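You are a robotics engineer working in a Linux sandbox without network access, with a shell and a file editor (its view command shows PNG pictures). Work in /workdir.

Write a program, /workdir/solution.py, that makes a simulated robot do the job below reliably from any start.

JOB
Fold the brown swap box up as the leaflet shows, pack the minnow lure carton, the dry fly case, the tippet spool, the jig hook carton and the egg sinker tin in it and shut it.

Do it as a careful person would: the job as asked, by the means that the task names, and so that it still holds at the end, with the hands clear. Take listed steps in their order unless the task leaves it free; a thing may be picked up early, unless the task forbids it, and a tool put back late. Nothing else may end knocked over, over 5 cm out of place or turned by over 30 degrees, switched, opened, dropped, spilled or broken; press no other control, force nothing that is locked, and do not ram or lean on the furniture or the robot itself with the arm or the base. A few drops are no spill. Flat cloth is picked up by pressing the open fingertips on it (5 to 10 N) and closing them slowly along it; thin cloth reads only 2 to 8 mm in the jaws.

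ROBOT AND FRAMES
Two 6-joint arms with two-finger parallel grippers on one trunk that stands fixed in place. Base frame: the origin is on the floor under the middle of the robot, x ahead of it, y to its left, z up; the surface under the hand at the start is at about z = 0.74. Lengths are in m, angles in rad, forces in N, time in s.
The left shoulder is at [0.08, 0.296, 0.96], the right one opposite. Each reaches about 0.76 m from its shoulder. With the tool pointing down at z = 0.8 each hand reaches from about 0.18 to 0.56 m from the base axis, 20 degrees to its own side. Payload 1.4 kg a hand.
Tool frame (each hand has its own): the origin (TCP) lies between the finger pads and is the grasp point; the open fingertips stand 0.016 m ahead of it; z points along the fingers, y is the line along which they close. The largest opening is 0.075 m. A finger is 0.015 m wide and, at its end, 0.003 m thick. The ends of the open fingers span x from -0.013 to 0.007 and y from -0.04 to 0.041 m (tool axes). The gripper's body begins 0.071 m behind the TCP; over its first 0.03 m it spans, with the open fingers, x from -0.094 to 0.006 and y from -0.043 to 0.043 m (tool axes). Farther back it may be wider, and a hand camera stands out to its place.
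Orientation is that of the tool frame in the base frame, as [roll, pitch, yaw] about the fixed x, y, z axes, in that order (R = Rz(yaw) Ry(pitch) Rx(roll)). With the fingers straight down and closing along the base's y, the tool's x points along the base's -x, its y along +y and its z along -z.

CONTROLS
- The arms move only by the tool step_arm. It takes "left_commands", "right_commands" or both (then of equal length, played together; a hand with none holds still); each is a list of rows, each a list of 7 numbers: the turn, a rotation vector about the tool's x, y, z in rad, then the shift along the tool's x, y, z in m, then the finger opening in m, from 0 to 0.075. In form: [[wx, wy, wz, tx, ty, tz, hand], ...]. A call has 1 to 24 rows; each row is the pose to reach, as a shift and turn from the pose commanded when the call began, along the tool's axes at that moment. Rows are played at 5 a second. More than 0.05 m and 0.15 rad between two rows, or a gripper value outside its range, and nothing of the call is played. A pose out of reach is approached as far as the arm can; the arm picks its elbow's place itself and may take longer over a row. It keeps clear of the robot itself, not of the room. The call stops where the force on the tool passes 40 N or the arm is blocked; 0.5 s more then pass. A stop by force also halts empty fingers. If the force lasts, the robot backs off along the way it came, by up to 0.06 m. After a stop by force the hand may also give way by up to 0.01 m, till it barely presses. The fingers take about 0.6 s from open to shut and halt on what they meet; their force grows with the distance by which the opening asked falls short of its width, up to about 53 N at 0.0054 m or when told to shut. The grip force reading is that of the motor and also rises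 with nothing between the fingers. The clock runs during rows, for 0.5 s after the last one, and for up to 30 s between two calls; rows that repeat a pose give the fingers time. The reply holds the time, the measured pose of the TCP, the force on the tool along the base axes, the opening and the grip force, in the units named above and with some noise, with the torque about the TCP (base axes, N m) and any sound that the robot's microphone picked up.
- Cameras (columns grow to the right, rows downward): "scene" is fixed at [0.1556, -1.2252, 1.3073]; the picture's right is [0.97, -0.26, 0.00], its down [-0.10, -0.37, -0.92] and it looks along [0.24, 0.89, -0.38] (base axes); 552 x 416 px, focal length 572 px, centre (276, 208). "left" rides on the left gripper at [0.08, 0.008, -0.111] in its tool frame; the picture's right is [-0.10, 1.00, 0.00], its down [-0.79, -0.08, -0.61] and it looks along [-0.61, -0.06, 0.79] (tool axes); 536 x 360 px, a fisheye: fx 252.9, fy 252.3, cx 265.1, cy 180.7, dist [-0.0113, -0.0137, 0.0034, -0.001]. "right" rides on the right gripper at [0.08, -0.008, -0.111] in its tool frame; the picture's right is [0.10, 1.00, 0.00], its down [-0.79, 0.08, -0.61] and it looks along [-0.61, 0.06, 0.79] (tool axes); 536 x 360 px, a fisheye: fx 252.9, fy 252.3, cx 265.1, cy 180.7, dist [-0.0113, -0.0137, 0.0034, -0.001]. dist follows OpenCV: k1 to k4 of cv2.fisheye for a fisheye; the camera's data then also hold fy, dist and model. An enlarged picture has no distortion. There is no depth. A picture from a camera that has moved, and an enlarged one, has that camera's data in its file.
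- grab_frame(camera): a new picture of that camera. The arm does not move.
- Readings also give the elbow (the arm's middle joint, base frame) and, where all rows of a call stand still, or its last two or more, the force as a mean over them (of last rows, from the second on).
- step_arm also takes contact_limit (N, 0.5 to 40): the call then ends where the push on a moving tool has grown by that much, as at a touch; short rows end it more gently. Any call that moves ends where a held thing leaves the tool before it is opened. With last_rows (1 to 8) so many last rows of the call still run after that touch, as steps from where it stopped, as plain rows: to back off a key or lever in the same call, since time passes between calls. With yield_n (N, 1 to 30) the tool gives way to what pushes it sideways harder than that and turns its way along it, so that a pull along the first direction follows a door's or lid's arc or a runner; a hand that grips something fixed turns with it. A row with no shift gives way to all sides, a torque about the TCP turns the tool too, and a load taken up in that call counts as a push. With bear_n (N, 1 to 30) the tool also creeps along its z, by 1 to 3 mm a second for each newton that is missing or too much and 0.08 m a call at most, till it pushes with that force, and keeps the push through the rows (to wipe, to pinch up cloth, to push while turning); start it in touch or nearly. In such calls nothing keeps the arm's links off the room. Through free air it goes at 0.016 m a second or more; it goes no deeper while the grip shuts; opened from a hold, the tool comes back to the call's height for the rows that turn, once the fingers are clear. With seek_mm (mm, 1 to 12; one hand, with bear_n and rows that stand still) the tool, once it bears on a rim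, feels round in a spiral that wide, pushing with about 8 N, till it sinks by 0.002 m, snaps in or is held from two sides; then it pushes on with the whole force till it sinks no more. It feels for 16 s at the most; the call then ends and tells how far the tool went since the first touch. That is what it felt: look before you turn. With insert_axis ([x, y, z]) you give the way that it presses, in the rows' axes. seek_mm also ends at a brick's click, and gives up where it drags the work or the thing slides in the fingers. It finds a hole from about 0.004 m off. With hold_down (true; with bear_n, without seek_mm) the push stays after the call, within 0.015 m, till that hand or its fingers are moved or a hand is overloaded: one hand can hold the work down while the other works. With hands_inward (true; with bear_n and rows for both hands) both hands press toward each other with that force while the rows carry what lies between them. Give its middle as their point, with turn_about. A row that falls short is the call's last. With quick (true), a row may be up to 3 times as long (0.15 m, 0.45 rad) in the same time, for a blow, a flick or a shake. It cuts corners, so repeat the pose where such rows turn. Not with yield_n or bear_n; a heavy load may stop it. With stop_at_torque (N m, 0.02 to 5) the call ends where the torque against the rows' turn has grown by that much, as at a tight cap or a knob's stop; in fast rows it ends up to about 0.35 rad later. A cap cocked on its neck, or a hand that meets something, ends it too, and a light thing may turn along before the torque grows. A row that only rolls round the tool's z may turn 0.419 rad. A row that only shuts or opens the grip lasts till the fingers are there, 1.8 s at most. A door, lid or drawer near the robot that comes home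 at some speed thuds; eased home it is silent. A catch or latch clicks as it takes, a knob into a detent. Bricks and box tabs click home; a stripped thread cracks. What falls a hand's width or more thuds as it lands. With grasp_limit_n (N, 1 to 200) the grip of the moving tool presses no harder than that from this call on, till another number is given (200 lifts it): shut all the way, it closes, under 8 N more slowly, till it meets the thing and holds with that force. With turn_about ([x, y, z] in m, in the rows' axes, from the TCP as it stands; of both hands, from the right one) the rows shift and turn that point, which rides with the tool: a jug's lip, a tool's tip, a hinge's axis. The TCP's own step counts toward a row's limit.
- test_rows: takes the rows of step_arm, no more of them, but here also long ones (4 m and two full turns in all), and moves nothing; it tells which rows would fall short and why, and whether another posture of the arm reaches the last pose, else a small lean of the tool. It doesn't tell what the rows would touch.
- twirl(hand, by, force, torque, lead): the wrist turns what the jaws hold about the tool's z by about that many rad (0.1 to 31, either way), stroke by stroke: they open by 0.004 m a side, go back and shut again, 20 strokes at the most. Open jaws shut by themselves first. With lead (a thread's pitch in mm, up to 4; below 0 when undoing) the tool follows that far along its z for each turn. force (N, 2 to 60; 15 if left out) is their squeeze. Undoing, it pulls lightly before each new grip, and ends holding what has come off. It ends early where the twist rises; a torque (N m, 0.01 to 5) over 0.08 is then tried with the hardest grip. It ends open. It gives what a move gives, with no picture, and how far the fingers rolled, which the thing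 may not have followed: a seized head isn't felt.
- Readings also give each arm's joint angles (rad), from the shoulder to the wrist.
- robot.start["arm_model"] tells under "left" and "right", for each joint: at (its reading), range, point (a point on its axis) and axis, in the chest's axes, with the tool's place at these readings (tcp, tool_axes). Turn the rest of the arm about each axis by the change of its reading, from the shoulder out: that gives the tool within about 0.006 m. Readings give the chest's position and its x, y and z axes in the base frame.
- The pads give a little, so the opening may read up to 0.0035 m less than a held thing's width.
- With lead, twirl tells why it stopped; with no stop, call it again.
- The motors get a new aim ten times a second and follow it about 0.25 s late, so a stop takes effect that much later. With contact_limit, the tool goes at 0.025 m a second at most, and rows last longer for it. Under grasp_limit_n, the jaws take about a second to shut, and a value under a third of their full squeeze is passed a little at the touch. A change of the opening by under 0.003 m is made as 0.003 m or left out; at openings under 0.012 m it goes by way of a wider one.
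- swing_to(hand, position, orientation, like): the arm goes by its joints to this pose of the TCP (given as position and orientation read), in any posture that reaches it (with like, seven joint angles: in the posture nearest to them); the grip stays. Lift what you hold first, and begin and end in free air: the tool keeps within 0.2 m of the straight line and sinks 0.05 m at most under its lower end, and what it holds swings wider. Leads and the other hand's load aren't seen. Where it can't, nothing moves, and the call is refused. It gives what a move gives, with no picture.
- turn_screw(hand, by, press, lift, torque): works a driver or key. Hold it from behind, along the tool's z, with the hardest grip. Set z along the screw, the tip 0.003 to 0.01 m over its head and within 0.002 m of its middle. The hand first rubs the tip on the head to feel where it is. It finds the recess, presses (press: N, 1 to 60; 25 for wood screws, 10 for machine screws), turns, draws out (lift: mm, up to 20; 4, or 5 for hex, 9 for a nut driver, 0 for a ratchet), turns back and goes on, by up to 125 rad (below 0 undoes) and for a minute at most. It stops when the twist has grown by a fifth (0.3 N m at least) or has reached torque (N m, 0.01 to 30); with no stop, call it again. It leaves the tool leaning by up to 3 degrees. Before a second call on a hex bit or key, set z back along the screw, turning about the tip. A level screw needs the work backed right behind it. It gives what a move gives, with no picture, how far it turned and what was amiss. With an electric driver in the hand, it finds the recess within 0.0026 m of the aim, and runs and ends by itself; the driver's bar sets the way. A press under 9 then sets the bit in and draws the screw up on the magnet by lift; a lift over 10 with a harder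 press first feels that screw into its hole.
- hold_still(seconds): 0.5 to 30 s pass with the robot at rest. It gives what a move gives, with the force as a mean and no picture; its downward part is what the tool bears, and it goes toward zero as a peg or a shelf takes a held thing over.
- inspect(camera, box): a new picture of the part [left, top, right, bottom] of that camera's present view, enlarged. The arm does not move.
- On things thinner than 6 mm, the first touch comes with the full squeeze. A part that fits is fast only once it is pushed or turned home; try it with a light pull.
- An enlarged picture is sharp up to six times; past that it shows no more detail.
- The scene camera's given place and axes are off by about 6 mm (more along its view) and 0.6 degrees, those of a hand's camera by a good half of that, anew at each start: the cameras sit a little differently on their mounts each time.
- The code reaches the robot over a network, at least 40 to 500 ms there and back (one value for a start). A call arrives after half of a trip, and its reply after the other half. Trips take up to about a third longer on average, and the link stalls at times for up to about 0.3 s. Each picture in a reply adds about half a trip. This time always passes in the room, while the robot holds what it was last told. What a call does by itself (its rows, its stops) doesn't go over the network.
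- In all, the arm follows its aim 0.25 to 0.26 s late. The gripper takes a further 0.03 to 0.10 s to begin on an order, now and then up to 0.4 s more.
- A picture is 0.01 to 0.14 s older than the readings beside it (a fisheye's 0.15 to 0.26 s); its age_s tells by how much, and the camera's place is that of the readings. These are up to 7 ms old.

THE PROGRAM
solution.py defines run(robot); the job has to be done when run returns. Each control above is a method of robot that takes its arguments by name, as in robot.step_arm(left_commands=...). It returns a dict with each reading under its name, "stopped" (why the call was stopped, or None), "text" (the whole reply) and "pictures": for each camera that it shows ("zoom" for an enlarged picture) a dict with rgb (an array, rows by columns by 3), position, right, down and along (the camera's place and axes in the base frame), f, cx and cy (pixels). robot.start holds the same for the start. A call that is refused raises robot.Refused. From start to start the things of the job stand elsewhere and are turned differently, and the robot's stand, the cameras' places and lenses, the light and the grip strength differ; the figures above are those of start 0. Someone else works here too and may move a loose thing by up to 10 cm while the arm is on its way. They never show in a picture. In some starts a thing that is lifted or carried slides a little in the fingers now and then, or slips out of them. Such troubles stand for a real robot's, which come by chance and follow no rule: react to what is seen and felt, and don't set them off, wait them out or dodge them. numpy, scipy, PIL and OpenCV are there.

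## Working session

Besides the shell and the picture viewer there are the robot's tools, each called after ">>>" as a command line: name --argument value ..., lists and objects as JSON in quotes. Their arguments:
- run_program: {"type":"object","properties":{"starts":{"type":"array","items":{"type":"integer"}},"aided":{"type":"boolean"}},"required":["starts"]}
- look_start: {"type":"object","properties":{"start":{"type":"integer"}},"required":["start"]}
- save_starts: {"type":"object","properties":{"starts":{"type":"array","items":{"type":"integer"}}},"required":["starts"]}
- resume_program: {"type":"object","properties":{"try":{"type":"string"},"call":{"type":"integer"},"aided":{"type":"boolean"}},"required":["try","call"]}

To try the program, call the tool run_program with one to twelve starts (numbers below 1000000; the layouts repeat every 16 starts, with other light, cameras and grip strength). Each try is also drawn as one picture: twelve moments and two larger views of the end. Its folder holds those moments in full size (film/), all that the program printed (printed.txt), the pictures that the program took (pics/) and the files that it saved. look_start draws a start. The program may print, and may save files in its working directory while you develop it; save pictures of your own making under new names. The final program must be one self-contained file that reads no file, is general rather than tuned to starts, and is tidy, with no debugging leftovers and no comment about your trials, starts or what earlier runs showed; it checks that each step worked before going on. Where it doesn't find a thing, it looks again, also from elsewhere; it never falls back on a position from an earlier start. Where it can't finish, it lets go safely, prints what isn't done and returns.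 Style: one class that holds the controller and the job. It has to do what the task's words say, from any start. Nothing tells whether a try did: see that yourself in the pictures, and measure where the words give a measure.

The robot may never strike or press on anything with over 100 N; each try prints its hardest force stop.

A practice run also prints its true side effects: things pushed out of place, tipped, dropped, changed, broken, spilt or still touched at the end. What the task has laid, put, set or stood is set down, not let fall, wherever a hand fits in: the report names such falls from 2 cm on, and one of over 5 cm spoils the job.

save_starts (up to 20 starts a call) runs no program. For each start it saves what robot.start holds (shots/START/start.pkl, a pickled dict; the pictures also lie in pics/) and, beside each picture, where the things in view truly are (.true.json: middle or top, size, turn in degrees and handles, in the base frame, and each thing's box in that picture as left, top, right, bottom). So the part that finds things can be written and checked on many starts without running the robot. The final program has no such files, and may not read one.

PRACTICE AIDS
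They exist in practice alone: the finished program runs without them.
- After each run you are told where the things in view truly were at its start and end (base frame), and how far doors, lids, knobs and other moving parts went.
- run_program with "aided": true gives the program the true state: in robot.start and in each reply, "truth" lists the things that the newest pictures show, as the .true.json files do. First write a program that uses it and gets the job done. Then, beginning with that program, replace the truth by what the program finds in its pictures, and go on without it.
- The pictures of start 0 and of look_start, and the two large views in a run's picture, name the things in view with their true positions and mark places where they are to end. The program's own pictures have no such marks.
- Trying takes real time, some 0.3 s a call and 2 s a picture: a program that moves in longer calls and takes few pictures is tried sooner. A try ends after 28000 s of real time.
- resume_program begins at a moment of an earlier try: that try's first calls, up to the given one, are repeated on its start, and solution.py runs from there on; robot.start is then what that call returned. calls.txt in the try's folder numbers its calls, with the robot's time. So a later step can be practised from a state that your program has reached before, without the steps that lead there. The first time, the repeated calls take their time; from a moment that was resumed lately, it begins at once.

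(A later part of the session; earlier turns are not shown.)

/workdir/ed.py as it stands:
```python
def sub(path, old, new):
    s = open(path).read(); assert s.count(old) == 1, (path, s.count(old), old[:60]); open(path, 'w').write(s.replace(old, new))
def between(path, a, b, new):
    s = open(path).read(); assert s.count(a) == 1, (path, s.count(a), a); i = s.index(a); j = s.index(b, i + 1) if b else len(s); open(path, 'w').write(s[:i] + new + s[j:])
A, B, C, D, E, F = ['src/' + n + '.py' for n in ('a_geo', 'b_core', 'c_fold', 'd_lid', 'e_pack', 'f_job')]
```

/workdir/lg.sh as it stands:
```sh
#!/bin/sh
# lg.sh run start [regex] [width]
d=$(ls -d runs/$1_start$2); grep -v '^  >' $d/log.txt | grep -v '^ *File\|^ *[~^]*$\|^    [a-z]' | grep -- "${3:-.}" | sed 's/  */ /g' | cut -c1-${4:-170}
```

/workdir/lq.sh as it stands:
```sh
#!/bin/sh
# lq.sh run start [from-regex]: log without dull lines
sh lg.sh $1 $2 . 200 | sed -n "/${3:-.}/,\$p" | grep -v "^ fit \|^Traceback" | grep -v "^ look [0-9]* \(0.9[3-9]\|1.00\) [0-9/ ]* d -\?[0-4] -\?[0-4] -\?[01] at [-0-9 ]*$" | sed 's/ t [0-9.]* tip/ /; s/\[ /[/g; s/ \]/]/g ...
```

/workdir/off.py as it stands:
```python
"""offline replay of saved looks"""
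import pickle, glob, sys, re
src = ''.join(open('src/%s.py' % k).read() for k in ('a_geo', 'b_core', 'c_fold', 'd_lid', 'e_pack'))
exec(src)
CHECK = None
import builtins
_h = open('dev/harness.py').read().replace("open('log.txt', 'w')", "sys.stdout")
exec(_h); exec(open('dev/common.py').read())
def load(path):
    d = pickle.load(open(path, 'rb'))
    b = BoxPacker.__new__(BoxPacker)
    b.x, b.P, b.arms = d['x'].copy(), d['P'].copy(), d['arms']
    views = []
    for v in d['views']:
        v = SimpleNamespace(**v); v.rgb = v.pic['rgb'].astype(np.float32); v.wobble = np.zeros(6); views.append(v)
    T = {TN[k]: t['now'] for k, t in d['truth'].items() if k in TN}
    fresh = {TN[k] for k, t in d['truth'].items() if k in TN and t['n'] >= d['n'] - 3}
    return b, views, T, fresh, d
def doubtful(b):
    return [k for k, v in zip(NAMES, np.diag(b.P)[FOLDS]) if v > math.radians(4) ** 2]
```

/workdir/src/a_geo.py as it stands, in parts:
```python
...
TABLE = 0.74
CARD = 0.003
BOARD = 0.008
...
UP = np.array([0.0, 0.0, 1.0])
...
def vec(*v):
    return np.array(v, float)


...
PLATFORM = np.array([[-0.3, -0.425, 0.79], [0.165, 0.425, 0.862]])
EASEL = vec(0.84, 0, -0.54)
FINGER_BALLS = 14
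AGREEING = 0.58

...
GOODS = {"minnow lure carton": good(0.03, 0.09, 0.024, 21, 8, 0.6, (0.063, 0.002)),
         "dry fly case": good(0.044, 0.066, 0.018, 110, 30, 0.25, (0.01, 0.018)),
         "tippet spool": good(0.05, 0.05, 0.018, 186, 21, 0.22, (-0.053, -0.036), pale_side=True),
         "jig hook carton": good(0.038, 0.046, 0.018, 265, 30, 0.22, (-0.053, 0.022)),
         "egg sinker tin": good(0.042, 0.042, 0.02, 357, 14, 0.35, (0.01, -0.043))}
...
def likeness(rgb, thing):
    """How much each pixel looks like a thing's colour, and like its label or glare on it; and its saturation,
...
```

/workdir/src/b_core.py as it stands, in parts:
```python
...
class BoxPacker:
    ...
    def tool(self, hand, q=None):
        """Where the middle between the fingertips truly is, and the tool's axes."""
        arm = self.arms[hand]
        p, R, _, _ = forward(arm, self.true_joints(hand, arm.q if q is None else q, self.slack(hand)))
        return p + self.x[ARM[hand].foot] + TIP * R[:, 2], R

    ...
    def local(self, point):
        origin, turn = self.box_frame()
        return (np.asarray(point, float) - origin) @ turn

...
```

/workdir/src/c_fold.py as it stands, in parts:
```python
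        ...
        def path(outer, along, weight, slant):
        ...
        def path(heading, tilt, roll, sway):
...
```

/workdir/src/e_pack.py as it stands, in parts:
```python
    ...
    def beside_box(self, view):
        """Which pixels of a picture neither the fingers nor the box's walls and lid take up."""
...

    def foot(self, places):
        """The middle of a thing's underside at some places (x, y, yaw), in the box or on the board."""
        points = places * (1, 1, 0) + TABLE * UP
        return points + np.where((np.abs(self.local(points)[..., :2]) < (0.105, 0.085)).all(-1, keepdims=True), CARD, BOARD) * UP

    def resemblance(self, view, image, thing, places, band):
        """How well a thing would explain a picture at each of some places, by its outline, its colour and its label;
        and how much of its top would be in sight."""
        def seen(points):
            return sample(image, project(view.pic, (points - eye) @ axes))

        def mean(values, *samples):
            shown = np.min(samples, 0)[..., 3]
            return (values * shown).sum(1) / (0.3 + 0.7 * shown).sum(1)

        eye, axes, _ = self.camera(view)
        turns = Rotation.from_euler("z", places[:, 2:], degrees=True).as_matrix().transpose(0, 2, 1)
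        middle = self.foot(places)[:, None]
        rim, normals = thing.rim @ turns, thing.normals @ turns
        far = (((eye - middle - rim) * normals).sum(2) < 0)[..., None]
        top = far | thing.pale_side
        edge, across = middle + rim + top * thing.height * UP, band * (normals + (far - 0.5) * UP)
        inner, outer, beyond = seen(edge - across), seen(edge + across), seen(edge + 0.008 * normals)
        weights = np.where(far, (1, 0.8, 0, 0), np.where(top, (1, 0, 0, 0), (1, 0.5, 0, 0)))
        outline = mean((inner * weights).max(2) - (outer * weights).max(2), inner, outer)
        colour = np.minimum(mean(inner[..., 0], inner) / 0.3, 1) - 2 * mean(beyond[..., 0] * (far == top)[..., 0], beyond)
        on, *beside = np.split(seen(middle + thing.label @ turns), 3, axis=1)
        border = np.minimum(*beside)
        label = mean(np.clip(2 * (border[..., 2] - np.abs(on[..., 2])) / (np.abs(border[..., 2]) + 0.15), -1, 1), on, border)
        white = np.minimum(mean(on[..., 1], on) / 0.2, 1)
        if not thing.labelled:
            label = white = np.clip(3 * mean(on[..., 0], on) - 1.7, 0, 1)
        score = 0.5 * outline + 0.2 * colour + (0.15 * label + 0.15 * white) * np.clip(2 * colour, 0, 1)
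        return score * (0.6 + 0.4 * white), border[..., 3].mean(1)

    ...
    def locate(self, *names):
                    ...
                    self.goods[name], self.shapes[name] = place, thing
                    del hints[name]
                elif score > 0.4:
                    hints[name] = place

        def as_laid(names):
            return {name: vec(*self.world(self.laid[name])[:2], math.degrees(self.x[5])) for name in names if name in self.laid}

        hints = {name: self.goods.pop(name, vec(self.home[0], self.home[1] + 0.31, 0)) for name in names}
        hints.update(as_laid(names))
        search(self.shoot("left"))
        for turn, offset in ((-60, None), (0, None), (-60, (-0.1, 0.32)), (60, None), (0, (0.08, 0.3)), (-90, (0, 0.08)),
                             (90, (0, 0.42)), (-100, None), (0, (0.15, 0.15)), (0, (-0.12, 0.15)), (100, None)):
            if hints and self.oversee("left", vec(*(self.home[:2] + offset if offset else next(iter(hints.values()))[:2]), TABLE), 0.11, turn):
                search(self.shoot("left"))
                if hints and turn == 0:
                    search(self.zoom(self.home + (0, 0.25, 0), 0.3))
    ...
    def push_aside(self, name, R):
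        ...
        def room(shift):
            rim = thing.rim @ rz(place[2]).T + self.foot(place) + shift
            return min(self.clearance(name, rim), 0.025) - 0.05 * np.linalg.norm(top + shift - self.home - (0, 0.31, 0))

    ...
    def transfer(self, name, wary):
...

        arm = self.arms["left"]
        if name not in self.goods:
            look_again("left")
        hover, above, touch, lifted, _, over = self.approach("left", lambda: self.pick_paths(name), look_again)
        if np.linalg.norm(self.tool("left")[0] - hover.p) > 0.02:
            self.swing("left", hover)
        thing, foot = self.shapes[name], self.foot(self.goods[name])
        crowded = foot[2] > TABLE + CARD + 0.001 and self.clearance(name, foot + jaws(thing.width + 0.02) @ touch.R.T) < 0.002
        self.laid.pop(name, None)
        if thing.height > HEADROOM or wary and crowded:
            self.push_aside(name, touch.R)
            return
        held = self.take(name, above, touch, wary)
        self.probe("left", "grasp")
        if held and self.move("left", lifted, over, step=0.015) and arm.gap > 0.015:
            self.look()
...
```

```bash
cd /workdir && cat > t55.py <<'E'
from off import *
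from multiprocessing import Pool
def one(path):
    cv2.setNumThreads(1)
    b,views,T,fresh,d=load(path); v=views[0]; b.home=d['home']; out=[]
    if v.camera!='left': return []
    tip=b.tool('left')[0]
    for n in GOODS:
        t=d['truth'].get(n)
        if not(t and t['n']==d['n']): continue
        c=np.array(t['centre']); bx=d['truth']['brown swap box']['centre']
        if np.hypot(c[0]-bx[0],c[1]-bx[1])<.14 or np.linalg.norm(tip[:2]-c[:2])>.03 or tip[2]>.79: continue
        thing=GOODS[n]; image=np.dstack([likeness(v.rgb,thing),b.beside_box(v)]); res=[]
        for lv in (0,.004,.008,.012,.016):
            b.foot=lambda places: places*(1,1,0)+(TABLE+lv)*UP
            def best(place, shift, turn, band):
                shifts, turns = np.linspace(-shift, shift, 13), [0] if thing.round else np.linspace(-turn, turn, 7)
                places = place + np.stack(np.meshgrid(shifts, shifts, turns), -1).reshape(-1, 3)
                scores, shares = b.resemblance(v, image, thing, places, band)
                return scores.max(), shares[scores.argmax()], places[scores.argmax()]
            p=vec(*tip[:2],t['yaw']+90)
            s,sh,p=best(best(best(p,.02,6,.003)[2],.006,6,.0025)[2],.003,3,.0018); res.append((s,p))
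        out.append((path.split('/')[1],d['n'],n[:6],round((c[2]-.74-thing.height/2)*1e3),t['tilt'],[round(r[0],2) for r in res],round(np.linalg.norm(res[0][1][:2]-res[2][1][:2])*1e3)))
    return out
if __name__=='__main__':
    fs=sorted(glob.glob('runs/057_start30/g_*.pkl')+glob.glob('runs/064*/g_*.pkl'))
    with Pool(2) as p: R=sum(p.map(one,fs,10),[])
    for r in sorted(R,key=lambda r:(r[2],r[3])): print(r[0][4:],*r[1:5],*r[5],'par',r[6],'best',4*int(np.argmax(r[5])))
E
timeout 570 python3 t55.py
```

```text
start60 577 dry fl 8 0 0.7 0.73 0.74 0.61 0.55 par 12 best 8
start63 568 dry fl 8 0 0.74 0.73 0.71 0.62 0.57 par 9 best 0
start73 683 dry fl 8 0 0.48 0.51 0.5 0.44 0.43 par 9 best 4
start74 686 dry fl 8 0 0.52 0.56 0.57 0.48 0.46 par 8 best 8
start77 562 dry fl 8 0 0.74 0.74 0.71 0.64 0.61 par 8 best 0
start79 558 dry fl 8 0 0.72 0.73 0.67 0.6 0.56 par 9 best 4
start81 670 dry fl 8 0 0.54 0.56 0.54 0.48 0.45 par 8 best 4
start82 620 dry fl 8 0 0.62 0.61 0.58 0.56 0.53 par 8 best 0
start86 590 dry fl 8 0 0.69 0.7 0.67 0.59 0.57 par 9 best 4
start87 655 dry fl 8 0 0.59 0.65 0.62 0.53 0.51 par 13 best 4
start88 567 dry fl 8 0 0.51 0.58 0.56 0.54 0.48 par 10 best 4
start94 634 dry fl 8 0 0.61 0.62 0.53 0.46 0.43 par 9 best 4
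start94 761 egg si 0 0 1.0 0.97 0.74 0.67 0.58 par 13 best 0
start94 828 egg si 0 0 0.99 0.97 0.75 0.67 0.59 par 14 best 0
start94 864 egg si 0 0 0.99 0.97 0.75 0.67 0.58 par 13 best 0
start94 885 egg si 0 0 0.99 0.98 0.74 0.67 0.58 par 14 best 0
start94 913 egg si 0 0 0.99 0.98 0.75 0.67 0.58 par 14 best 0
start94 947 egg si 0 0 0.99 0.98 0.75 0.67 0.58 par 14 best 0
start94 1012 egg si 0 0 0.99 0.97 0.73 0.67 0.58 par 14 best 0
start94 1042 egg si 0 0 0.99 0.98 0.77 0.67 0.58 par 14 best 0
start82 675 egg si 5 16 0.72 0.66 0.6 0.56 0.52 par 9 best 0
start77 638 egg si 7 20 0.78 0.78 0.71 0.61 0.56 par 10 best 0
start60 675 egg si 8 0 0.77 0.83 0.83 0.66 0.55 par 13 best 4
start63 645 egg si 8 0 0.69 0.61 0.57 0.53 0.48 par 9 best 0
start73 763 egg si 8 0 0.9 0.96 0.99 1.0 0.98 par 3 best 12
start74 779 egg si 8 0 0.67 0.68 0.67 0.63 0.5 par 11 best 4
start79 639 egg si 8 0 0.73 0.66 0.61 0.62 0.51 par 9 best 0
start81 773 egg si 8 0 0.79 0.9 0.94 0.76 0.66 par 13 best 8
start86 673 egg si 8 0 0.57 0.58 0.58 0.54 0.49 par 12 best 4
start87 732 egg si 8 0 0.81 0.8 0.8 0.76 0.59 par 12 best 0
start88 659 egg si 8 0 0.64 0.73 0.79 0.8 0.68 par 10 best 12
start60 643 jig ho 8 0 0.74 0.74 0.69 0.59 0.58 par 8 best 0
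start63 619 jig ho 8 0 0.62 0.62 0.58 0.5 0.45 par 8 best 0
start73 739 jig ho 8 0 0.57 0.6 0.62 0.47 0.52 par 11 best 8
start74 750 jig ho 8 0 0.68 0.7 0.66 0.59 0.56 par 8 best 4
start77 611 jig ho 8 0 0.81 0.79 0.75 0.73 0.69 par 7 best 0
start79 616 jig ho 8 0 0.78 0.79 0.74 0.68 0.65 par 9 best 4
start81 744 jig ho 8 0 0.6 0.62 0.62 0.54 0.5 par 13 best 4
start82 665 jig ho 8 0 0.48 0.45 0.37 0.36 0.34 par 8 best 0
start82 702 jig ho 8 0 0.46 0.48 0.37 0.33 0.4 par 8 best 4
start86 650 jig ho 8 0 0.77 0.78 0.79 0.67 0.59 par 10 best 8
start87 707 jig ho 8 0 0.78 0.79 0.78 0.71 0.66 par 9 best 4
start88 631 jig ho 8 0 0.76 0.78 0.75 0.68 0.67 par 7 best 4
start94 693 jig ho 8 0 0.73 0.69 0.64 0.53 0.51 par 8 best 0
start60 550 minnow 8 0 0.59 0.65 0.61 0.52 0.54 par 10 best 4
start63 538 minnow 8 0 0.64 0.7 0.7 0.6 0.58 par 10 best 4
start73 659 minnow 8 0 0.53 0.58 0.56 0.46 0.48 par 9 best 4
start74 652 minnow 8 0 0.54 0.58 0.6 0.51 0.52 par 7 best 8
start77 528 minnow 8 0 0.55 0.62 0.53 0.51 0.5 par 11 best 4
start79 527 minnow 8 0 0.56 0.61 0.57 0.49 0.44 par 10 best 4
start81 637 minnow 8 0 0.52 0.5 0.58 0.59 0.5 par 4 best 12
start82 593 minnow 8 0 0.63 0.68 0.63 0.58 0.56 par 10 best 4
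start86 559 minnow 8 0 0.51 0.57 0.59 0.47 0.45 par 8 best 8
start87 623 minnow 8 0 0.54 0.58 0.59 0.48 0.48 par 12 best 8
start88 543 minnow 8 0 0.54 0.56 0.63 0.54 0.51 par 9 best 8
start94 624 minnow 8 0 0.57 0.57 0.48 0.48 0.48 par 12 best 0
start94 736 minnow 8 0 0.59 0.6 0.47 0.46 0.48 par 10 best 4
start94 795 minnow 8 0 0.55 0.58 0.45 0.47 0.44 par 11 best 4
start73 713 tippet 7 19 0.74 0.8 0.84 0.88 0.84 par 1 best 12
start77 589 tippet 7 18 0.6 0.61 0.67 0.68 0.7 par 13 best 16
start81 703 tippet 7 17 0.65 0.63 0.61 0.6 0.58 par 9 best 0
start87 681 tippet 7 16 0.77 0.9 0.97 1.0 0.96 par 1 best 12
start60 609 tippet 8 0 0.77 0.84 0.9 0.86 0.73 par 11 best 8
start63 594 tippet 8 0 0.73 0.82 0.86 0.86 0.75 par 8 best 8
start74 715 tippet 8 0 0.39 0.41 0.48 0.51 0.5 par 10 best 12
start79 587 tippet 8 0 0.68 0.74 0.87 0.9 0.89 par 7 best 12
start82 645 tippet 8 0 0.62 0.61 0.62 0.56 0.51 par 8 best 0
start86 619 tippet 8 0 0.77 0.88 0.96 0.92 0.8 par 8 best 8
start88 600 tippet 8 0 0.7 0.7 0.67 0.7 0.66 par 12 best 0
start94 661 tippet 8 0 0.71 0.85 0.89 0.76 0.59 par 14 best 8
```

```bash
cd /workdir && cat > /tmp/e.py <<'E'
from ed import *
between(E, '    def foot(self, places):', '    def resemblance(', '''    def over_box(self, points):
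        return (np.abs(self.local(points)[..., :2]) < (0.105, 0.085)).all(-1)

    def foot(self, places):
        """The middle of a thing's underside at some places (x, y, yaw): in the box, on the board, over its edge or beside it."""
        points = places * (1, 1, 0) + TABLE * UP
        beyond = (np.abs(points - self.home - BOARD_MIDDLE)[..., :2] - (0.14, 0.095)).max(-1)
        return points + np.where(self.over_box(points), CARD, np.interp(beyond, (0, 0.018, 0.028), (BOARD, 0.005, 0)))[..., None] * UP

''')
sub(E, 'crowded = foot[2] > TABLE + CARD + 0.001 and', 'crowded = not self.over_box(foot) and')
sub(E, 'vec(self.home[0], self.home[1] + 0.31, 0))', '(self.home + BOARD_MIDDLE) * (1, 1, 0))')
sub(E, 'self.home - (0, 0.31, 0))', 'self.home - BOARD_MIDDLE)')
sub(A, 'EASEL = vec(0.84, 0, -0.54)\n', 'EASEL = vec(0.84, 0, -0.54)\nBOARD_MIDDLE = vec(0, 0.315, 0)\n')
E
PYTHONPATH=. python3 /tmp/e.py; sh lq.sh 064 73 fold_ears | head -90 | cut -c1-170
```

```text
===== fold_ears
 look 0267 0.92 333/360 205/223 d -0 -1 -0 at 412 -247 -2 
 look 0278 0.96 319/338 219/222 d 8 1 -1 at 398 -244 -1 
 look 0284 0.92 333/348 312/352 d -1 -2 -0 at 396 -246 -1 
# 295 ear right  [-89.7 -51.3 21.5] miss [-4.1 3.9 -0.2] [0.9 0.8 -0.2] F [2.3 -2. -0.9] gap 0.0 grip 45.9
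 look 0299 0.91 lead 23 d -0 -1 -0 at 398 -245 -2 bearN 93/93
 look 0320 0.91 331/354 202/234 d 7 1 0 at 363 -244 -0 
# 337 ear right  [90.3 -57.6 22.1] miss [4.5 -0.2 0.8] [0.1 -1. 0.2] F [3. -2.1 -1.5] gap 0.0 grip 46.7
 look 0341 0.93 lead 21 d -0 -1 -0 at 363 -244 -0 bearF 94/91
# 362 ear left  [90.3 51. 27.3] miss [3.3 0.3 3.6] [-0.5 -0.6 0.5] F [-4.8 4.5 2.4] gap 0.0 grip 44.1
 look 0366 0.92 lead 20 d 0 0 0 at 363 -245 0 fearF 90/92
 look 0370 0.92 278/301 163/179 d 1 0 0 at 364 -244 0 
 look 0375 0.89 268/303 164/181 d 0 -0 0 at 364 -244 0 
 look 0383 0.90 293/333 216/233 d -2 0 -0 at 363 -244 -0 
 look 0395 0.91 296/323 194/216 d 0 -1 -0 at 398 -246 -1 
 look 0400 0.87 285/314 267/319 d 1 1 0 at 399 -245 -0 
 look 0407 0.91 275/302 211/230 d -2 1 -0 at 397 -245 -1 
# 411 ear left  [-91.7 55.9 23.9] miss [-3. 1.9 0.7] [0.4 0.8 0.] F [-3.4 7.4 0.3] gap 0.0 grip 43.9
 look 0415 0.90 lead 31 d 0 -0 0 at 397 -245 -1 fearN 90/92
MARK fold_ears 416 895.2 real 1407 cpu 22
===== fold_front
 look 0424 0.91 312/332 239/271 d 3 -0 0 at 400 -245 -0 
 look 0432 0.89 256/272 253/301 d -2 1 0 at 398 -244 -0 
# 435 under left  [0.7 153.1 20.4] miss [0.7 4.5 -0.8] [0.3 0.5 0.5] F [-5.9 5.1 2.] gap 0.0 grip 43.8
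# 437 upright left  [1. 81. 51.9] miss [1. 1.9 0.5] [0.4 -0.3 0.3] F [-8.3 10. 1.7] gap 0.0 grip 43.5
 look 0441 0.90 lead inf d 5 1 -0 at 403 -243 -1 front 45/44
 remark fit left 0.0
 look 0445 0.84 290/331 126/164 d 1 -3 1 at 405 -246 -0 
 remark TROUBLE the left hand has no room to work
 look 0454 0.81 lead 59 d -0 1 -1 at 404 -245 -1 front 45/?
 look 0462 0.85 359/417 273/323 d -0 0 -1 at 404 -245 -1 
 remark arrange 0.013 [0.391 -0.152 0.]
 look 0472 0.91 312/345 227/246 d -0 -0 0 at 391 -152 0 
# 489 STOP stopped in row 2 (left hand): the held thing left the tool; the commanded pose is now the 
 remark sync left True
 remark sync right True
# 493 down left  [1.8 67.2 1.6] miss [1.7 -1.2 -2.3] [-0.6 -0. 0.2] F [-2.9 4.2 12.6] gap 0.0276 grip 2.3
# 494 squeeze left  [2.6 76.3 2.7] miss [2.6 -1.6 -1.2] [-0.6 -0.3 -0.6] F [-3.2 7.2 8.3] gap 0.0087 grip 59.8
# 495 down left  [1.3 78.5 2.7] miss [1.2 4.6 -1.3] [0.9 -0.6 -0.2] F [-0.3 0.2 10.5] gap 0.0186 grip 0.0
# 496 TEXT ['heard: click, click']
# 496 squeeze left  [1.9 74.9 3.3] miss [1.8 -2.9 -0.7] [-1.7 0.7 -0.3] F [-2.4 7.6 7.5] gap 0.0093 grip 59.6
 look 0508 0.85 391/450 355/427 d 0 -2 -1 at 391 -154 -1 
MARK fold_front 514 1082.3 real 1786 cpu 27
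===== fold_back
 look 0518 0.87 392/453 297/335 d 0 -0 -0 at 391 -154 -1 
 remark arrange 0.008 [0.391 -0.154 -1.064]
# 529 arc right  [0.8 -266.4 84.8] miss [0.7 -2. 2.5] [0. -1. -0.5] F [3.4 -5.8 -3.9] gap 0.0 grip 45.3
# 533 up right  [-2.7 -47.3 188.7] miss [-2.7 1.9 -0.] [0.4 0. 0.5] F [3.2 -2.7 -0.9] gap 0.0 grip 46.1
 look 0537 0.78 lead 55 d -1 3 -1 at 391 -152 -1 back 43/? lid 2/0
 remark arrange 0.011 [0.402 -0.213 -20.]
 look 0545 0.83 lead 5 d 2 -2 -0 at 403 -215 -20 back 42/? lid 2/?
 look 0550 0.87 55/74 313/349 d 0 1 0 at 404 -214 -20 
# 553 backed left  [-2.6 75.2 37.1] miss [-4.8 -2.9 -3.8] [1.1 0.1 0.] F [-0.6 2.3 12.8] gap 0.0124 grip 4.2
# 555 raised right  [1.6 -69.2 48.5] miss [-2.1 -10.4 -6.] [-2.3 0.4 -0.7] F [-2.6 -9. 4.6] gap 0.0704 grip 2.4
# 556 stood right  [1. -68.6 48.] miss [-2.5 -9.6 -6.6] [-2.3 0.5 -0.6] F [-2.9 -8.9 5.5] gap 0.0704 grip 1.7
 look 0566 0.88 lead 46 d -3 -9 0 at 401 -222 -19 back 49/47 lid 25/26
MARK fold_back 567 1224.4 real 2077 cpu 37
===== fold_wings
 look 0572 0.84 157/171 324/400 d -1 3 -0 at 400 -220 -20 
 remark arrange 0.014 [0.397 -0.182 -50.]
 look 0581 0.84 lead 9 d -1 -1 -1 at 396 -183 -51 back 45/? lid 29/?
# 583 gripped right  [117.1 -143.1 145.3] miss [0.6 2.2 -0.2] [0.3 -0. 0.] F [-3.7 3.9 0.1] gap 0.0019 grip 60.2
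# 586 twisted right  [80.3 -137.2 148.2] miss [-1. -2.3 -0.3] [0.4 -0. -3.3] F [4.5 -1.5 0.9] gap 0.0022 grip 60.1
 look 0590 0.83 lead 173 d -2 -2 -0 at 394 -185 -51 back 49/? lid 26/?
 look 0593 0.83 lead 43 d -0 0 0 at 394 -185 -51 wingF 89/87
 remark arrange 0.015 [0.394 -0.185 -50.666]
 look 0599 0.83 lead 27 d -0 3 0 at 394 -181 -50 back 52/? lid 21/?
# 601 gripped right  [-117.1 -142.7 148.4] miss [0.6 -1.1 -0.5] [-0.2 0. -0.2] F [1.8 0.8 -0.2] gap 0.0019 grip 59.5
# 604 twisted right  [-81. -133.3 151.5] miss [-1.9 0.9 -0.3] [0.2 -0.1 1.7] F [2.8 1.9 -0.5] gap 0.0019 grip 60.2
 look 0608 0.90 lead 50 d -4 -1 -1 at 390 -183 -51 back 51/? lid 21/?
 look 0611 0.88 lead 26 d 0 0 -0 at 390 -183 -51 wingN 88/88
 remark arrange 0.015 [0.41 -0.202 0.]
 look 0617 0.85 lead 7 d 2 6 1 at 412 -196 1 back 50/? lid 21/?
# 619 gripped right  [-20.5 -159.2 192.2] miss [-0.6 2.1 -0.8] [0.2 0.1 0.2] F [-1.3 1.8 0.4] gap 0.0019 grip 60.2
# 622 twisted right  [-21.5 -206.7 141.1] miss [-1.5 0.9 -5.1] [1.3 -0.1 -0.5] F [1.2 1.4 2.1] gap 0.0019 grip 59.7
 look 0626 0.89 lead 207 d 3 -1 -1 at 415 -197 -0 back 40/? lid 21/22
 look 0629 0.90 lead 13 d -0 0 0 at 415 -197 -0 flap 60/65
MARK fold_wings 630 1405.0 real 2536 cpu 50
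===== pack
 remark arrange -0.008 [0.385 -0.177 -10.]
 remark arrange -0.004 [0.41 -0.202 0.]
 look 0641 0.86 lead 169 d -0 -1 -0 at 410 -203 -0 back 42/? lid 17/?
 spot 643 l minnow 0.79 [8. -5.] -1 [60. 260.]
 spot 643 l dry fl 0.78 [12. -4.] -2 [-15. 313.]
 spot 643 l tippet 0.22 [228. -218.] 0 [45. 154.]
 spot 643 l jig ho 0.92 [9. -5.] 1 [-30. 220.]
 spot 643 l egg si 0.10 [-9. -20.] 0 [-202. 186.]
 spot 646 l minnow 0.70 [8. -5.] -6 [59. 258.]
 spot 646 l dry fl 0.69 [9. -6.] 1 [-18. 309.]
 spot 646 l tippet 0.35 [333. -385.] 0 [150. -15.]
```

```bash
cd /workdir && cat src/c_fold.py
```

```text
    # ------------------------------------------------------------------ holding and shifting

    def crease(self, name, along=0.0, **angles):
        """A point on a crease, its axis, and where its panel points when flat and when folded square;
        the other creases stand as they are, or at the angles given."""
        panel = PANELS[name]
        R, t = panel_frames([math.radians(angles.get(key, self.angle(key))) for key in NAMES])[panel.parent]
        point, R = self.world(R @ (panel.pivot + along * np.abs(panel.axis)) + t, R)
        axis, up = R @ panel.axis, R[:, 2]
        crease = SimpleNamespace(point=point, axis=axis, out=np.cross(up, axis), up=up)
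        crease.radial = lambda angle: cos(angle) * crease.out + sin(angle) * up
        crease.onward = lambda angle: cos(angle) * up - sin(angle) * crease.out
        return crease

    def facing(self, R):
        """Tool axes of the box frame in the base frame."""
        return self.box_frame()[1] @ R

    def press(self, hand, spot, turns, force, gap=0.0):
        """Come down on a spot of the box and bear on it."""
        def paths():
            for R in turns:
                yield [pose(self.world(spot) + rise * UP, self.facing(R), gap, -push * UP)
                       for rise, push in ((0.075, 0), (0.012, 0), (0, 1), (0, 1), (0, force))]

        poses = self.approach(hand, paths)
        self.move(hand, *poses[:2])
        self.move(hand, *poses[2:4], step=0.004)
        if not any(self.move(hand, pose(poses[4].p, force=-share * force * UP)) for share in (1, 0.9, 0.75)):
            raise Failed("the %s hand cannot bear on the box" % hand)

    def hold(self, hand):
        """Pin the base to the table with the shut fingertips, from the hand's own side, unless they pin it."""
        way, y, force = (-1, 0.05, 28) if hand == "left" else (1, -0.045, 20)
        if not self.arms[hand].wrench.any():
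            self.withdraw(*HANDS)
            self.press(hand, (0, y, 0.001), [lean(way * heading, tilt, way * roll) for heading, tilt, roll in (
                (80, 35, 80), (70, 35, 45), (65, 36, 20), (60, 40, 0), (65, 46, 20))], force)

    def lift_off(self, hand, gap=None):
        """Stop pushing, open the fingers if asked to, and rise."""
        self.move(hand, pose())
        if gap:
            self.move(hand, pose(gap=min(OPEN, max(gap, self.arms[hand].gap + 0.01))), pose())
        self.move(hand, pose(self.tool(hand)[0] + 0.06 * UP))

    def withdraw(self, *hands):
        """Take hands off the box and out of the way."""
        for hand in hands:
            arm = self.arms[hand]
            grips = arm.grip == 0 and arm.gap > 0.001
            if grips or arm.wrench.any():
                self.lift_off(hand, 0.03 if grips else None)
        for hand in hands:
            if np.linalg.norm(self.tool(hand)[0] - PARK[hand]) > 0.03:
                self.swing(hand, pose(PARK[hand], DOWN, 0))

    def carried(self, hand, origin, turn, force=(0, 0, 0)):
        """The pose of a hand that the box follows, for the box to stand at another place."""
        (p, R), (here, facing) = self.aimed(hand), self.box_frame()
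        return pose(origin + turn @ facing.T @ (p - here), turn @ facing.T @ R, force=force)

    def placed(self, x, y, yaw):
        self.x[[0, 1, 5]] = x, y, math.radians(yaw)
        self.loosen(0.006, 2)

    def drag(self, low, high):
        """Slide the blank, with two fingertips on its base, to within some distances from the robot, unless it is there."""
        goal = vec((low + high) / 2, self.home[1] - 0.003, self.x[2])
        for attempt in range(6):
            if low < self.x[0] < high and abs(self.x[1] - goal[1]) < 0.015 and abs(self.x[5]) < 0.09 + 0.03 * attempt:
                return
            self.withdraw("left")
            if self.arms["right"].wrench.any():
                self.lift_off("right")
            self.press("right", (0, -0.02, 0.002), [lean(0, tilt) for tilt in (5, 20, 35)], 12, 0.07)
            here, yaw = self.x[:3].copy(), math.degrees(self.x[5])
            push, count = 5 * unit(goal - here) - 12 * UP, 2 + int(max(np.linalg.norm(goal - here) / 0.02, abs(yaw) / 5))
            self.follow("right", [self.carried("right", here + (goal - here) * t, rz(yaw * (1 - t)), push)
                                  for t in (*np.linspace(0, 1, count)[1:], 1)], 16, UP)
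            self.placed(*(here + self.tool("right")[0] - self.world((0, -0.02, 0)))[:2], yaw / 3)
            self.move("right", pose(self.tool("right")[0]))
            self.lift_off("right")
            self.look("right")
        raise Failed("the blank does not slide")

    def grip_paths(self, spots, turns):
        for spot, R in itertools.product(spots, turns):
            yield [pose(self.world(spot) + rise * UP, self.facing(R), 0.034, -push * UP)
                   for rise, push in ((0.075, 0), (0.035, 0), (0, 0), (0, 18))]

    def grip(self, hand, paths, least):
        """Take an upright wall between the fingers and pin the box down with it."""
        for _ in range(3):
            poses = self.approach(hand, paths)
            self.move(hand, *poses[:2])
            self.reach(hand, poses[2], step=0.01, within=0.002)
            self.move(hand, pose(gap=0), pose(), pose())
            if self.arms[hand].gap > least:
                self.move(hand, pose(force=-18 * UP))
                return
            self.lift_off(hand, 0.034)
        raise Failed("the %s hand gets no hold on the box" % hand)

    def limits(self, yaw):
        """How far toward the leaflet (x) and toward the goods and their board (y) the box may stand at a yaw."""
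        (x, y, z), (x0, y0, _) = (self.local(self.card_points()) @ rz(yaw).T).T, self.home
        edges = [self.goods[name][1] - thing.length / 2 if name in self.goods else y0 + 0.19 for name, thing in GOODS.items()]
        edge = min([edge for edge in edges if edge > y0 + 0.17], default=np.inf)
        return vec(x0 + 0.175 - (x - 0.6 * z).max(), min(edge - 0.015 - max(0.115, y[z < 0.035].max()), y0 + 0.19 - y[z < 0.012].max()))

    def arrange(self, hand, yaws, **work):
        """Slide the tray, by the wall that a hand grips, to where the paths that are to follow have room to spare, at one
        of some yaws (the first is preferred), and pin it down again. Tells how much there is to spare."""
        arm, state, (x0, y0) = self.arms[hand], self.x.copy(), self.home[:2]
        here, q = vec(*state[:2], math.degrees(state[5])), arm.q
        usual, near = vec(0.41, min(y0 + 0.05, -0.1), yaws[0]), x0 - (0.115 if hand == "left" else 0.088)
        places = {(min(max(x, near), far), front - y, yaw) for yaw, (far, front) in zip(yaws, map(self.limits, yaws))
                  for x in (0.335, 0.36, 0.385, 0.41, 0.435, 0.46) for y in (0, 0.025, 0.05, 0.08, 0.11) if far > near}
        costs = sorted((np.linalg.norm((place - usual) * (0.05, 0.05, 0.0002)), place) for place in places)
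        if min(yaws) - 5 < here[2] < max(yaws) + 5 and here[0] > near - 0.006 and here[1] < self.limits(here[2])[1] + 0.005:
            costs.insert(0, (0, tuple(here)))
        best = (-np.inf, here)
        for cost, (x, y, yaw) in costs:
            if best[0] > 0.015 - cost:
                break
            held = self.carried(hand, vec(x, y, state[2]), rz(yaw))
            spare = self.best_fit(hand, [[held]])[0]
            arm.q, self.x[[0, 1, 5]] = self.solve(hand, held.p, held.R)[0], (x, y, math.radians(yaw))
            for worker, paths in work.items():
                if spare - cost > best[0]:
                    spare = min(spare, self.best_fit(worker, paths(), 0.015)[0])
            arm.q, self.x = q, state.copy()
            if spare - cost > best[0]:
                best = min(spare, 0.0151) - cost, vec(x, y, yaw)
        self.remark("arrange", round(best[0], 3), best[1].round(3))
        if np.abs(best[1] - here).max() > 1e-6:
            way = [self.carried(hand, vec(x, y, state[2]), rz(yaw)) for x, y, yaw in np.linspace(here, best[1], 5)]
            self.move(hand, *way, pose(force=-18 * UP), step=0.008)
            self.placed(*best[1])
        return best[0]

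    # ------------------------------------------------------------------ sides and ears

    def pinch(self, name, harder):
        """Raise a side a stage farther off the table: one finger stands on the base, the other grips the side's edge
        against it, and the hand rolls about the first."""
        inset, length, start = 0.026, 0.043, max(0.0, self.angle(name))
        dip, end, rest, squeeze = (-3.5, 26, 10, 17) if start < 4 else (-3, 44, 22, 14)

        def path(outer, along, weight, slant):
            def straddle(span, roll, force, gap=None, rise=0.0):
                R, push = axes(-crease.onward(roll), outer * crease.radial(roll)), -force * (UP + max(slant, 0.006 * roll) * crease.out)
                return pose(crease.point - inset * crease.out + rise * UP, R, gap or span, push, at=(0, -outer * span / 2, 0))

            crease, span, bite = self.crease(name, along), inset + length * cos(start), length * sin(start)
            wide = min(OPEN, span + 0.008)
            poses = [straddle(wide, 0, 0, rise=0.045), straddle(wide, 0, 0, rise=0.012 + bite), straddle(wide, dip, 0, rise=0.008),
                     straddle(wide, dip, 1), straddle(wide, dip, weight), straddle(span, dip, weight, span - 0.025)]
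            for angle in np.linspace(start, end, 9)[1:]:
                x, z = inset + length * cos(angle), length * sin(angle) - CARD
                span = math.sqrt(x * x + z * z - bite * bite)
                roll = math.degrees(math.atan2(z, x) - math.atan2(bite, span))
                poses.append(straddle(span, roll, weight, span - 0.025))
            return poses + [straddle(wide, 0.3 * roll, weight / 2), straddle(wide, 0, 0, rise=0.002), straddle(wide, 0, 0, rise=0.055)]

        first, raised = 1 if name == "sideF" else -1, False
        poses = self.approach("right", lambda: (path(outer, along, *load) for load in ((27, 0), (24, 0.12), (21, 0.21))
                                                for along in (-0.055, -0.03) for outer in (first, -first)))
        self.reach("right", *poses[1:3], step=0.01)
        self.move("right", poses[3], poses[3], step=0.003)
        if self.move("right", poses[4], step=0.003) and self.move("right", *[poses[5]] * 6, step=0.003, grasp_limit_n=squeeze + harder):
            self.move("right", *poses[6:-3], step=0.003)
            self.probe("right", "pinch")
            raised = self.arms["right"].gap > poses[-4].gap + 0.012
            self.dwell(8 if raised else 0.5)
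            self.move("right", *poses[-3:-1], step=0.004)
        self.move("right", poses[-1], grasp_limit_n=200)
        self.look("right", **{name: (0, rest if raised else start + 2, 34)})
        return raised

    def lift_side(self, name):
        """Pinch a side up till a finger gets under it, squeezing harder where its edge slips and less where the blank does."""
        harder = 0
        for attempt in range(8):
            if self.angle(name) > 15.6 - 0.3 * attempt:
                return
            self.withdraw("left")
            place = self.x[0]
            raised = self.pinch(name, harder)
            harder = -2 if abs(self.x[0] - place) > 0.006 else 0 if raised else min(harder + 2.5, 5)
        raise Failed("a side does not come off the table")

    def touch(self, crease, R, angle, force=0.0, bite=0.011):
        """The pose in which the shut fingers bear on a side's outer face at an angle, pushing it on."""
        radial, onward = crease.radial(angle), crease.onward(angle)
        finger = R[:, 2] - crease.axis * (R[:, 2] @ crease.axis)
        share, finger = np.linalg.norm(finger), unit(finger)
        face, shape = np.cross(crease.axis, -finger), fingertip(bite) @ R.T
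        if finger @ onward > 0:
            tip = crease.point + (0.043 - bite) * radial - (CARD / 2 + (shape[:4] @ onward).max()) * onward
            return pose(tip, R, 0, force * onward)
        tip = crease.point + 0.043 * radial - CARD / 2 * onward + bite * share * finger - (shape[4:] @ face).max() * face
        tip[2] = max(tip[2], self.x[2] + 0.004)
        push = unit(onward + 2 * face)
        return pose(tip, R, 0, force * push / max(0.45, push @ onward))

    def side_turns(self, hand, crease):
        """Tool axes that lay the back of a finger against a side, leaning away from the other hand, best first."""
        way = -1 if hand == "left" else 1
        for heading, tilt, roll, sway in ((90, 30, 90, 15), (90, 30, 90, 5), (75, 30, 75, 5), (75, 30, 75, -5), (75, 42, 75, 0),
                                          (60, 30, 60, -5), (72, 45, 0, 0), (64, 52, 0, 0), (55, 52, 0, 0)):
            yield rot(crease.axis * -math.radians(sway)) @ self.facing(lean(way * heading, tilt, way * roll))

    def overfold(self, name):
        """Push a side that stands off the table far past square, and keep it there till the crease has set."""
        def paths():
            crease, start = self.crease(name, -0.055), self.angle(name)
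            for R in self.side_turns("right", crease):
                outside, done = self.touch(crease, R, start).p + 0.008 * crease.out, self.touch(crease, R, 70)
                yield [*[pose(outside + rise * UP, R, 0) for rise in (0.05, 0.01, 0)], self.touch(crease, R, start, 1),
                       *[self.touch(crease, R, angle, np.interp(angle - start, (0, 20), (1.5, 6)), np.interp(angle, (70, 130), (0.014, 0.008)))
                         for angle in np.arange(start + 4, 136, 7)], self.touch(crease, R, 146, 14, 0.008),
                       self.touch(crease, R, 130, 2, 0.008), self.touch(crease, R, 100), done, pose(done.p + 0.05 * UP)]

        poses = self.approach("right", paths)
        self.move("right", *poses[:2])
        self.reach("right", poses[2], step=0.005, within=0.002)
        self.move("right", poses[3], step=0.003)
        if self.follow("right", poses[4:-5], 13, lost=0.025):
            self.move("right", poses[-5], step=0.003)
            self.dwell(20)
            self.probe("right", "overfold")
            self.move("right", *poses[-4:], step=0.008)
            for ear in ("fear", "bear"):
                self.expect(ear + name[-1], -6, 3)
            self.look("right", **{name: (15, 85, 92)})
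        else:
            self.probe("right", "half")
            self.move("right", pose(self.tool("right")[0]), step=0.005)
            self.lift_off("right")
            self.look("right", **{name: (0, self.angle(name), 90)})

    def square_side(self, hand, name, along):
        """Nudge a side that has sagged outward upright again."""
        def paths():
            crease, start = self.crease(name, along), min(self.angle(name), 85) - 15
            for R in self.side_turns(hand, crease):
                poses = [self.touch(crease, R, angle, force) for angle, force in ((start, 0), (85, 1), (96, 2), (start, 0))]
                above = pose(poses[0].p + 0.05 * UP, R, 0)
                yield [above, *poses, above]

        self.move(hand, *self.approach(hand, paths), step=0.007)
        self.expect(name, 86, 3)
        self.look(hand)

    def stand_blank(self, side):
        """Slide the blank to where the hands have room at its far side, clear of the leaflet, or at its near side."""
        x0, y0, _ = self.home
        far = max(x0 - 0.09, min(0.41 + 0.25 * min(0, y0 + 0.19), x0 + 0.025))
        self.drag(*((max(far - 0.03, x0 - 0.11), far) if side == "F" else (0.388, min(0.415, x0 + 0.055))))

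    def fold_sides(self):
        self.calibrate("right")
        if np.linalg.norm(self.x[:3] - self.home) < 0.03 and "left" not in self.calibrated:
            self.home = self.x[:3].copy()
        if self.home[0] > 0.43 and self.angle("sideN") < 15:
            self.drag(self.home[0] - 0.025, self.home[0] + 0.015)
            self.lift_side("sideN")
        self.stand_blank("F")
        self.calibrate("left")
        self.locate(*GOODS)
        for k in "FN":
            for attempt in range(5):
                if self.angle("side" + k) > (78 if attempt else 70):
                    break
                self.stand_blank(k)
                self.lift_side("side" + k)
                self.hold("left")
                self.overfold("side" + k)
            else:
                raise Failed("a side does not stay up")

    def fold_ear(self, hand, name):
        """Swing an ear in with the shut fingers, and past square so that it stays."""
        def path(heading, tilt, roll, sway):
            crease = self.crease(name, -0.005 * np.sign(PANELS[name].pivot[0]))
            inward, start = unit(crease.up * (1, 1, 0)), min(self.angle(name), 60) - 18

            def against(angle, force=0.0, off=0.0, rise=0.0):
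                radial, onward = crease.radial(angle), crease.onward(angle)
                R = rot(np.cross(inward, UP) * math.radians(sway) * cos(angle)) @ self.facing(lean(heading, tilt, roll))
                shape = fingertip(0.023 / -R[2, 2]) @ R.T
                weights = np.exp((shape @ onward - (shape @ onward).max()) / 0.003)
                radius = np.interp(angle, (50, 115), (0.044, 0.031)) - weights @ shape @ radial / weights.sum()
                tip = crease.point + radius * radial + rise * UP - (CARD / 2 + off + (shape @ onward).max()) * onward
                return pose(tip, R, 0, force * onward)

            return [*[against(start, 0, 0.008, rise) for rise in (0.06, 0.02, 0)],
                    *[against(angle, 1.2) for angle in np.linspace(start, 152 + 2 * attempt, 13)],
                    *[against(angle) for angle in (118, 94, 70)], against(70, rise=0.07)]

        way, side = -1 if hand == "left" else 1, "side" + name[-1]
        turns = [(85, 30, 85, 12), (80, 30, 80, 6), (75, 35, 75, 0), (65, 35, 65, 0)]
        turns += [(55, 30, 55, 0)] if side == "sideN" else [(75, 35, 0, 0), (72, 45, 0, 0), (66, 52, 0, 0), (55, 52, 0, 0)]
        for attempt in range(5):
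            if self.angle(name) > (88 if name.startswith("bear") else 81) - 2 * attempt:
                return
            self.stand_blank(name[-1])
            self.hold(OTHER[hand])
            poses = self.approach(hand, lambda: (path(way * heading, tilt, way * roll, sway) for heading, tilt, roll, sway in turns))
            self.move(hand, *poses[:2])
            self.move(hand, *poses[2:-4], step=0.006)
            self.dwell(20)
            self.probe(hand, "ear")
            self.move(hand, *poses[-4:], step=0.01)
            self.expect(side, self.angle(side) - 3, 4)
            self.look(hand, **{name: (-20, 89, 100)})
        raise Failed("an ear does not stay in")

    def fold_ears(self):
        for hand, name in (("right", "bearN"), ("right", "bearF"), ("left", "fearF")):
            self.fold_ear(hand, name)
        self.hold("right")
        self.square_side("left", "sideF", 0.05)
        self.fold_ear("left", "fearN")

    # ------------------------------------------------------------------ the front wall

    def on_panel(self, name, point, **angles):
        """Where a point of the flat blank comes to lie, and its panel's normal, if some creases had other angles."""
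        R, t = panel_frames([math.radians(angles.get(key, self.angle(key))) for key in NAMES])[name]
        point, R = self.world(R @ point + t, R)
        return point, R[:, 2]

    def grip_side(self):
        self.withdraw("left")
        self.lift_off("right", 0.034)
        self.grip("right", lambda: self.grip_paths([(-0.1015, -0.025, 0.0135)], [lean(90, tilt, 90) for tilt in (36, 30, 20, 10)]), 0.001)
        self.expect("sideN", 90, 1)

    def under_front(self, R, angle, radius, force=0.0, ahead=0.0):
        """The pose in which the shut fingers lift the front wall from outside."""
        crease = self.crease("front")
        tip = crease.point + radius * crease.radial(angle) - 0.002 * crease.onward(angle) + ahead * crease.out
        return pose(tip, R, 0, force * crease.onward(angle))

    def lifting_paths(self):
        """Ways to get a finger under the front wall and swing it up."""
        span = 0.075 if self.angle("top") + self.angle("inner") < 45 else 0.038
        for pitch in (0, 10, 20, 30):
            R = self.facing(rx(-40) @ ry(-pitch) @ DOWN)
            yield [self.under_front(R, 38, 0.155), self.under_front(R, 19, 0.124), self.under_front(R, 18, span - 0.005),
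                   *[self.under_front(R, angle, min(span, np.interp(angle, (18, 60), (0.075, 0.05))), 0.5 + angle / 40) for angle in range(25, 96, 10)],
                   self.under_front(R, 60, 0.06), self.under_front(R, 60, 0.07, ahead=0.05)]

    def raise_front(self):
        """Lift the blank by its near side, get a finger under the front wall and raise it."""
        poses = self.approach("left", self.lifting_paths)
        spot, R = self.aimed("right")
        self.move("left", *poses[:2])
        self.move("right", pose(), pose(spot + 0.04 * UP, rot(self.crease("front").axis * 0.12) @ R), step=0.01)
        self.move("left", poses[2], step=0.01)
        self.probe("left", "under")
        self.move("right", pose(spot, R), pose(force=-20 * UP), step=0.008)
        self.move("left", *poses[3:-2], step=0.005)
        self.probe("left", "upright")
        self.move("left", *poses[-2:], step=0.012)
        self.relax(2, "top", "inner")
        self.look("left", front=(0, 44, 60))

    def roll_paths(self):
        """Ways to stand the front wall up and turn its upper part over the ears, between the fingers."""
        def over(bend):
            top = np.interp(bend, (0, 20, 105, 150, 180), (0, 10, 95, 97, 80))
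            tip, normal = self.on_panel("inner", vec(0, np.interp(bend, (50, 100), (0.157, 0.16)), 0), front=90, top=top, inner=bend - top)
            tilt, ahead = np.interp(bend, (0, 70, 90, 130, 170), (40, 35, 28, 18, 0)), self.box_frame()[1][:, 1]
            gap = np.interp(bend, (15, 60), (0, 1)) * (np.interp(bend, (60, 80), (0.094, 0.083)) - self.local(tip)[1]) / cos(tilt)
            force = np.interp(bend, (0, 30), (2, 6)) * normal if bend < 65 else \
                -np.interp(bend, (100, 120, 150), (6, 7, 3)) * UP - np.interp(bend, (60, 80, 120, 150), (0, 4, 4, 1)) * ahead
            return pose(tip, self.facing(rx(-tilt) @ ry(-pitch) @ DOWN), gap, force, finger=-1)

        def sprung(angle, back=0.0, force=0.0):
            held, turn = over(bent), rot(crease.axis * math.radians(angle - 90))
            tip = crease.point + turn @ (held.p - back * held.R[:, 2] - crease.point)
            return pose(tip, turn @ held.R, held.gap + 0.012 * (force == 0), force * crease.onward(angle), finger=-1)

        crease, start = self.crease("front"), min(self.angle("front"), 80)
        bent = np.clip(self.angle("top") + self.angle("inner") - 25, 60, 110)
        for pitch in (0, 10, 20, 30, 38):
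            R = self.facing(rx(-40) @ ry(-pitch) @ DOWN)
            if self.angle("top") + self.angle("inner") < 55:
                bends, poses = range(0, 141, 10), [self.under_front(R, start, 0.075, ahead=0.045)]
                poses += [self.under_front(R, angle, radius, force) for angle, radius, force in (
                    (start, 0.06, 0), (start / 2 + 45, 0.052, 1.5), (95, 0.05, 2.9), (86, 0.05, 0.5), (86, 0.074, 0.5))]
            else:
                bends, poses = np.maximum(range(0, 141, 10), bent), [sprung(start, 0.06), sprung(start)]
                poses += [sprung(angle, force=5) for angle in np.linspace(start, 90, 4)]
            yield [*poses, *map(over, bends), *[pose(self.world((0, 0.078, 0.004)), self.facing(rx(tilt) @ ry(-pitch) @ DOWN), 0.01) for tilt in (0, 6)]]

    def roll_front(self):
        poses = self.approach("left", self.roll_paths)
        self.move("left", *poses[:6], step=0.006)
        self.follow("left", poses[6:13])
        self.follow("left", poses[13:-2], limit=14, guided=self.box_frame()[1][:, 1])
        return poses[-2].R

    def lock_front(self, R):
        """Slide the fingers down both walls to the base, squeeze the walls together there and rock the hand,
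        which works the inner one down, till its tabs click."""
        across, foot, gap = self.box_frame()[1][:, 0], self.world((0, 0.083, 0.004)), 0.029
        for tilt in (3, 6, 6, 8, 4, 8, 6, 8, 4, 8, 6, 8):
            self.move("left", pose(gap=gap), *[pose(foot, R, gap, -13 * UP, finger=1)] * 3, step=0.008)
            self.probe("left", "down")
            spot = self.world((0, 0.078, 0.004))
            self.move("left", *[pose(spot, R, 0, -8 * UP)] * 4, *[pose(spot, rot(across * math.radians(tilt)) @ R, 0, -8 * UP)] * 3)
            self.probe("left", "squeeze")
            if self.clicked or self.arms["left"].gap < 0.005:
                break
            gap = 0.018 if self.arms["left"].gap < 0.012 else 0.029
        self.move("left", pose(R=R))
        self.lift_off("left", 0.03)

    def fold_front(self):
        self.clicked = self.clicked and self.angle("front") > 30
        for _ in range(6):
            if self.clicked:
                break
            if self.arms["right"].gap < 0.001 or not self.arms["right"].wrench.any():
                self.grip_side()
            paths = self.lifting_paths if self.angle("front") < 30 else self.roll_paths
            if self.best_fit("left", paths())[0] < 0 or self.x[0] < self.home[0] - 0.094:
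                self.withdraw("left")
                self.arrange("right", YAWS, left=paths)
            if self.angle("sideF") < 79:
                self.square_side("left", "sideF", 0.02)
            if self.angle("front") < 30:
                self.raise_front()
                continue
            self.lock_front(self.roll_front())
            if not self.clicked:
                self.expect("top", 52, 1)
                self.relax(5, "sideF")
                self.look("left", front=(10, 55, 92), inner=(-50, 65, 130))
        if not self.clicked:
            raise Failed("the front wall does not lock")
        for name, angle in dict(front=90, top=81, inner=98, fearF=90, fearN=90, sideF=89.5, sideN=89.5).items():
            self.expect(name, angle, 0.5)
        self.withdraw("right")
        self.press("left", (0, 0.078, 0.045), [lean(-45, tilt, -80) for tilt in (10, 25, 40)], 22)
        self.lift_off("left")
```

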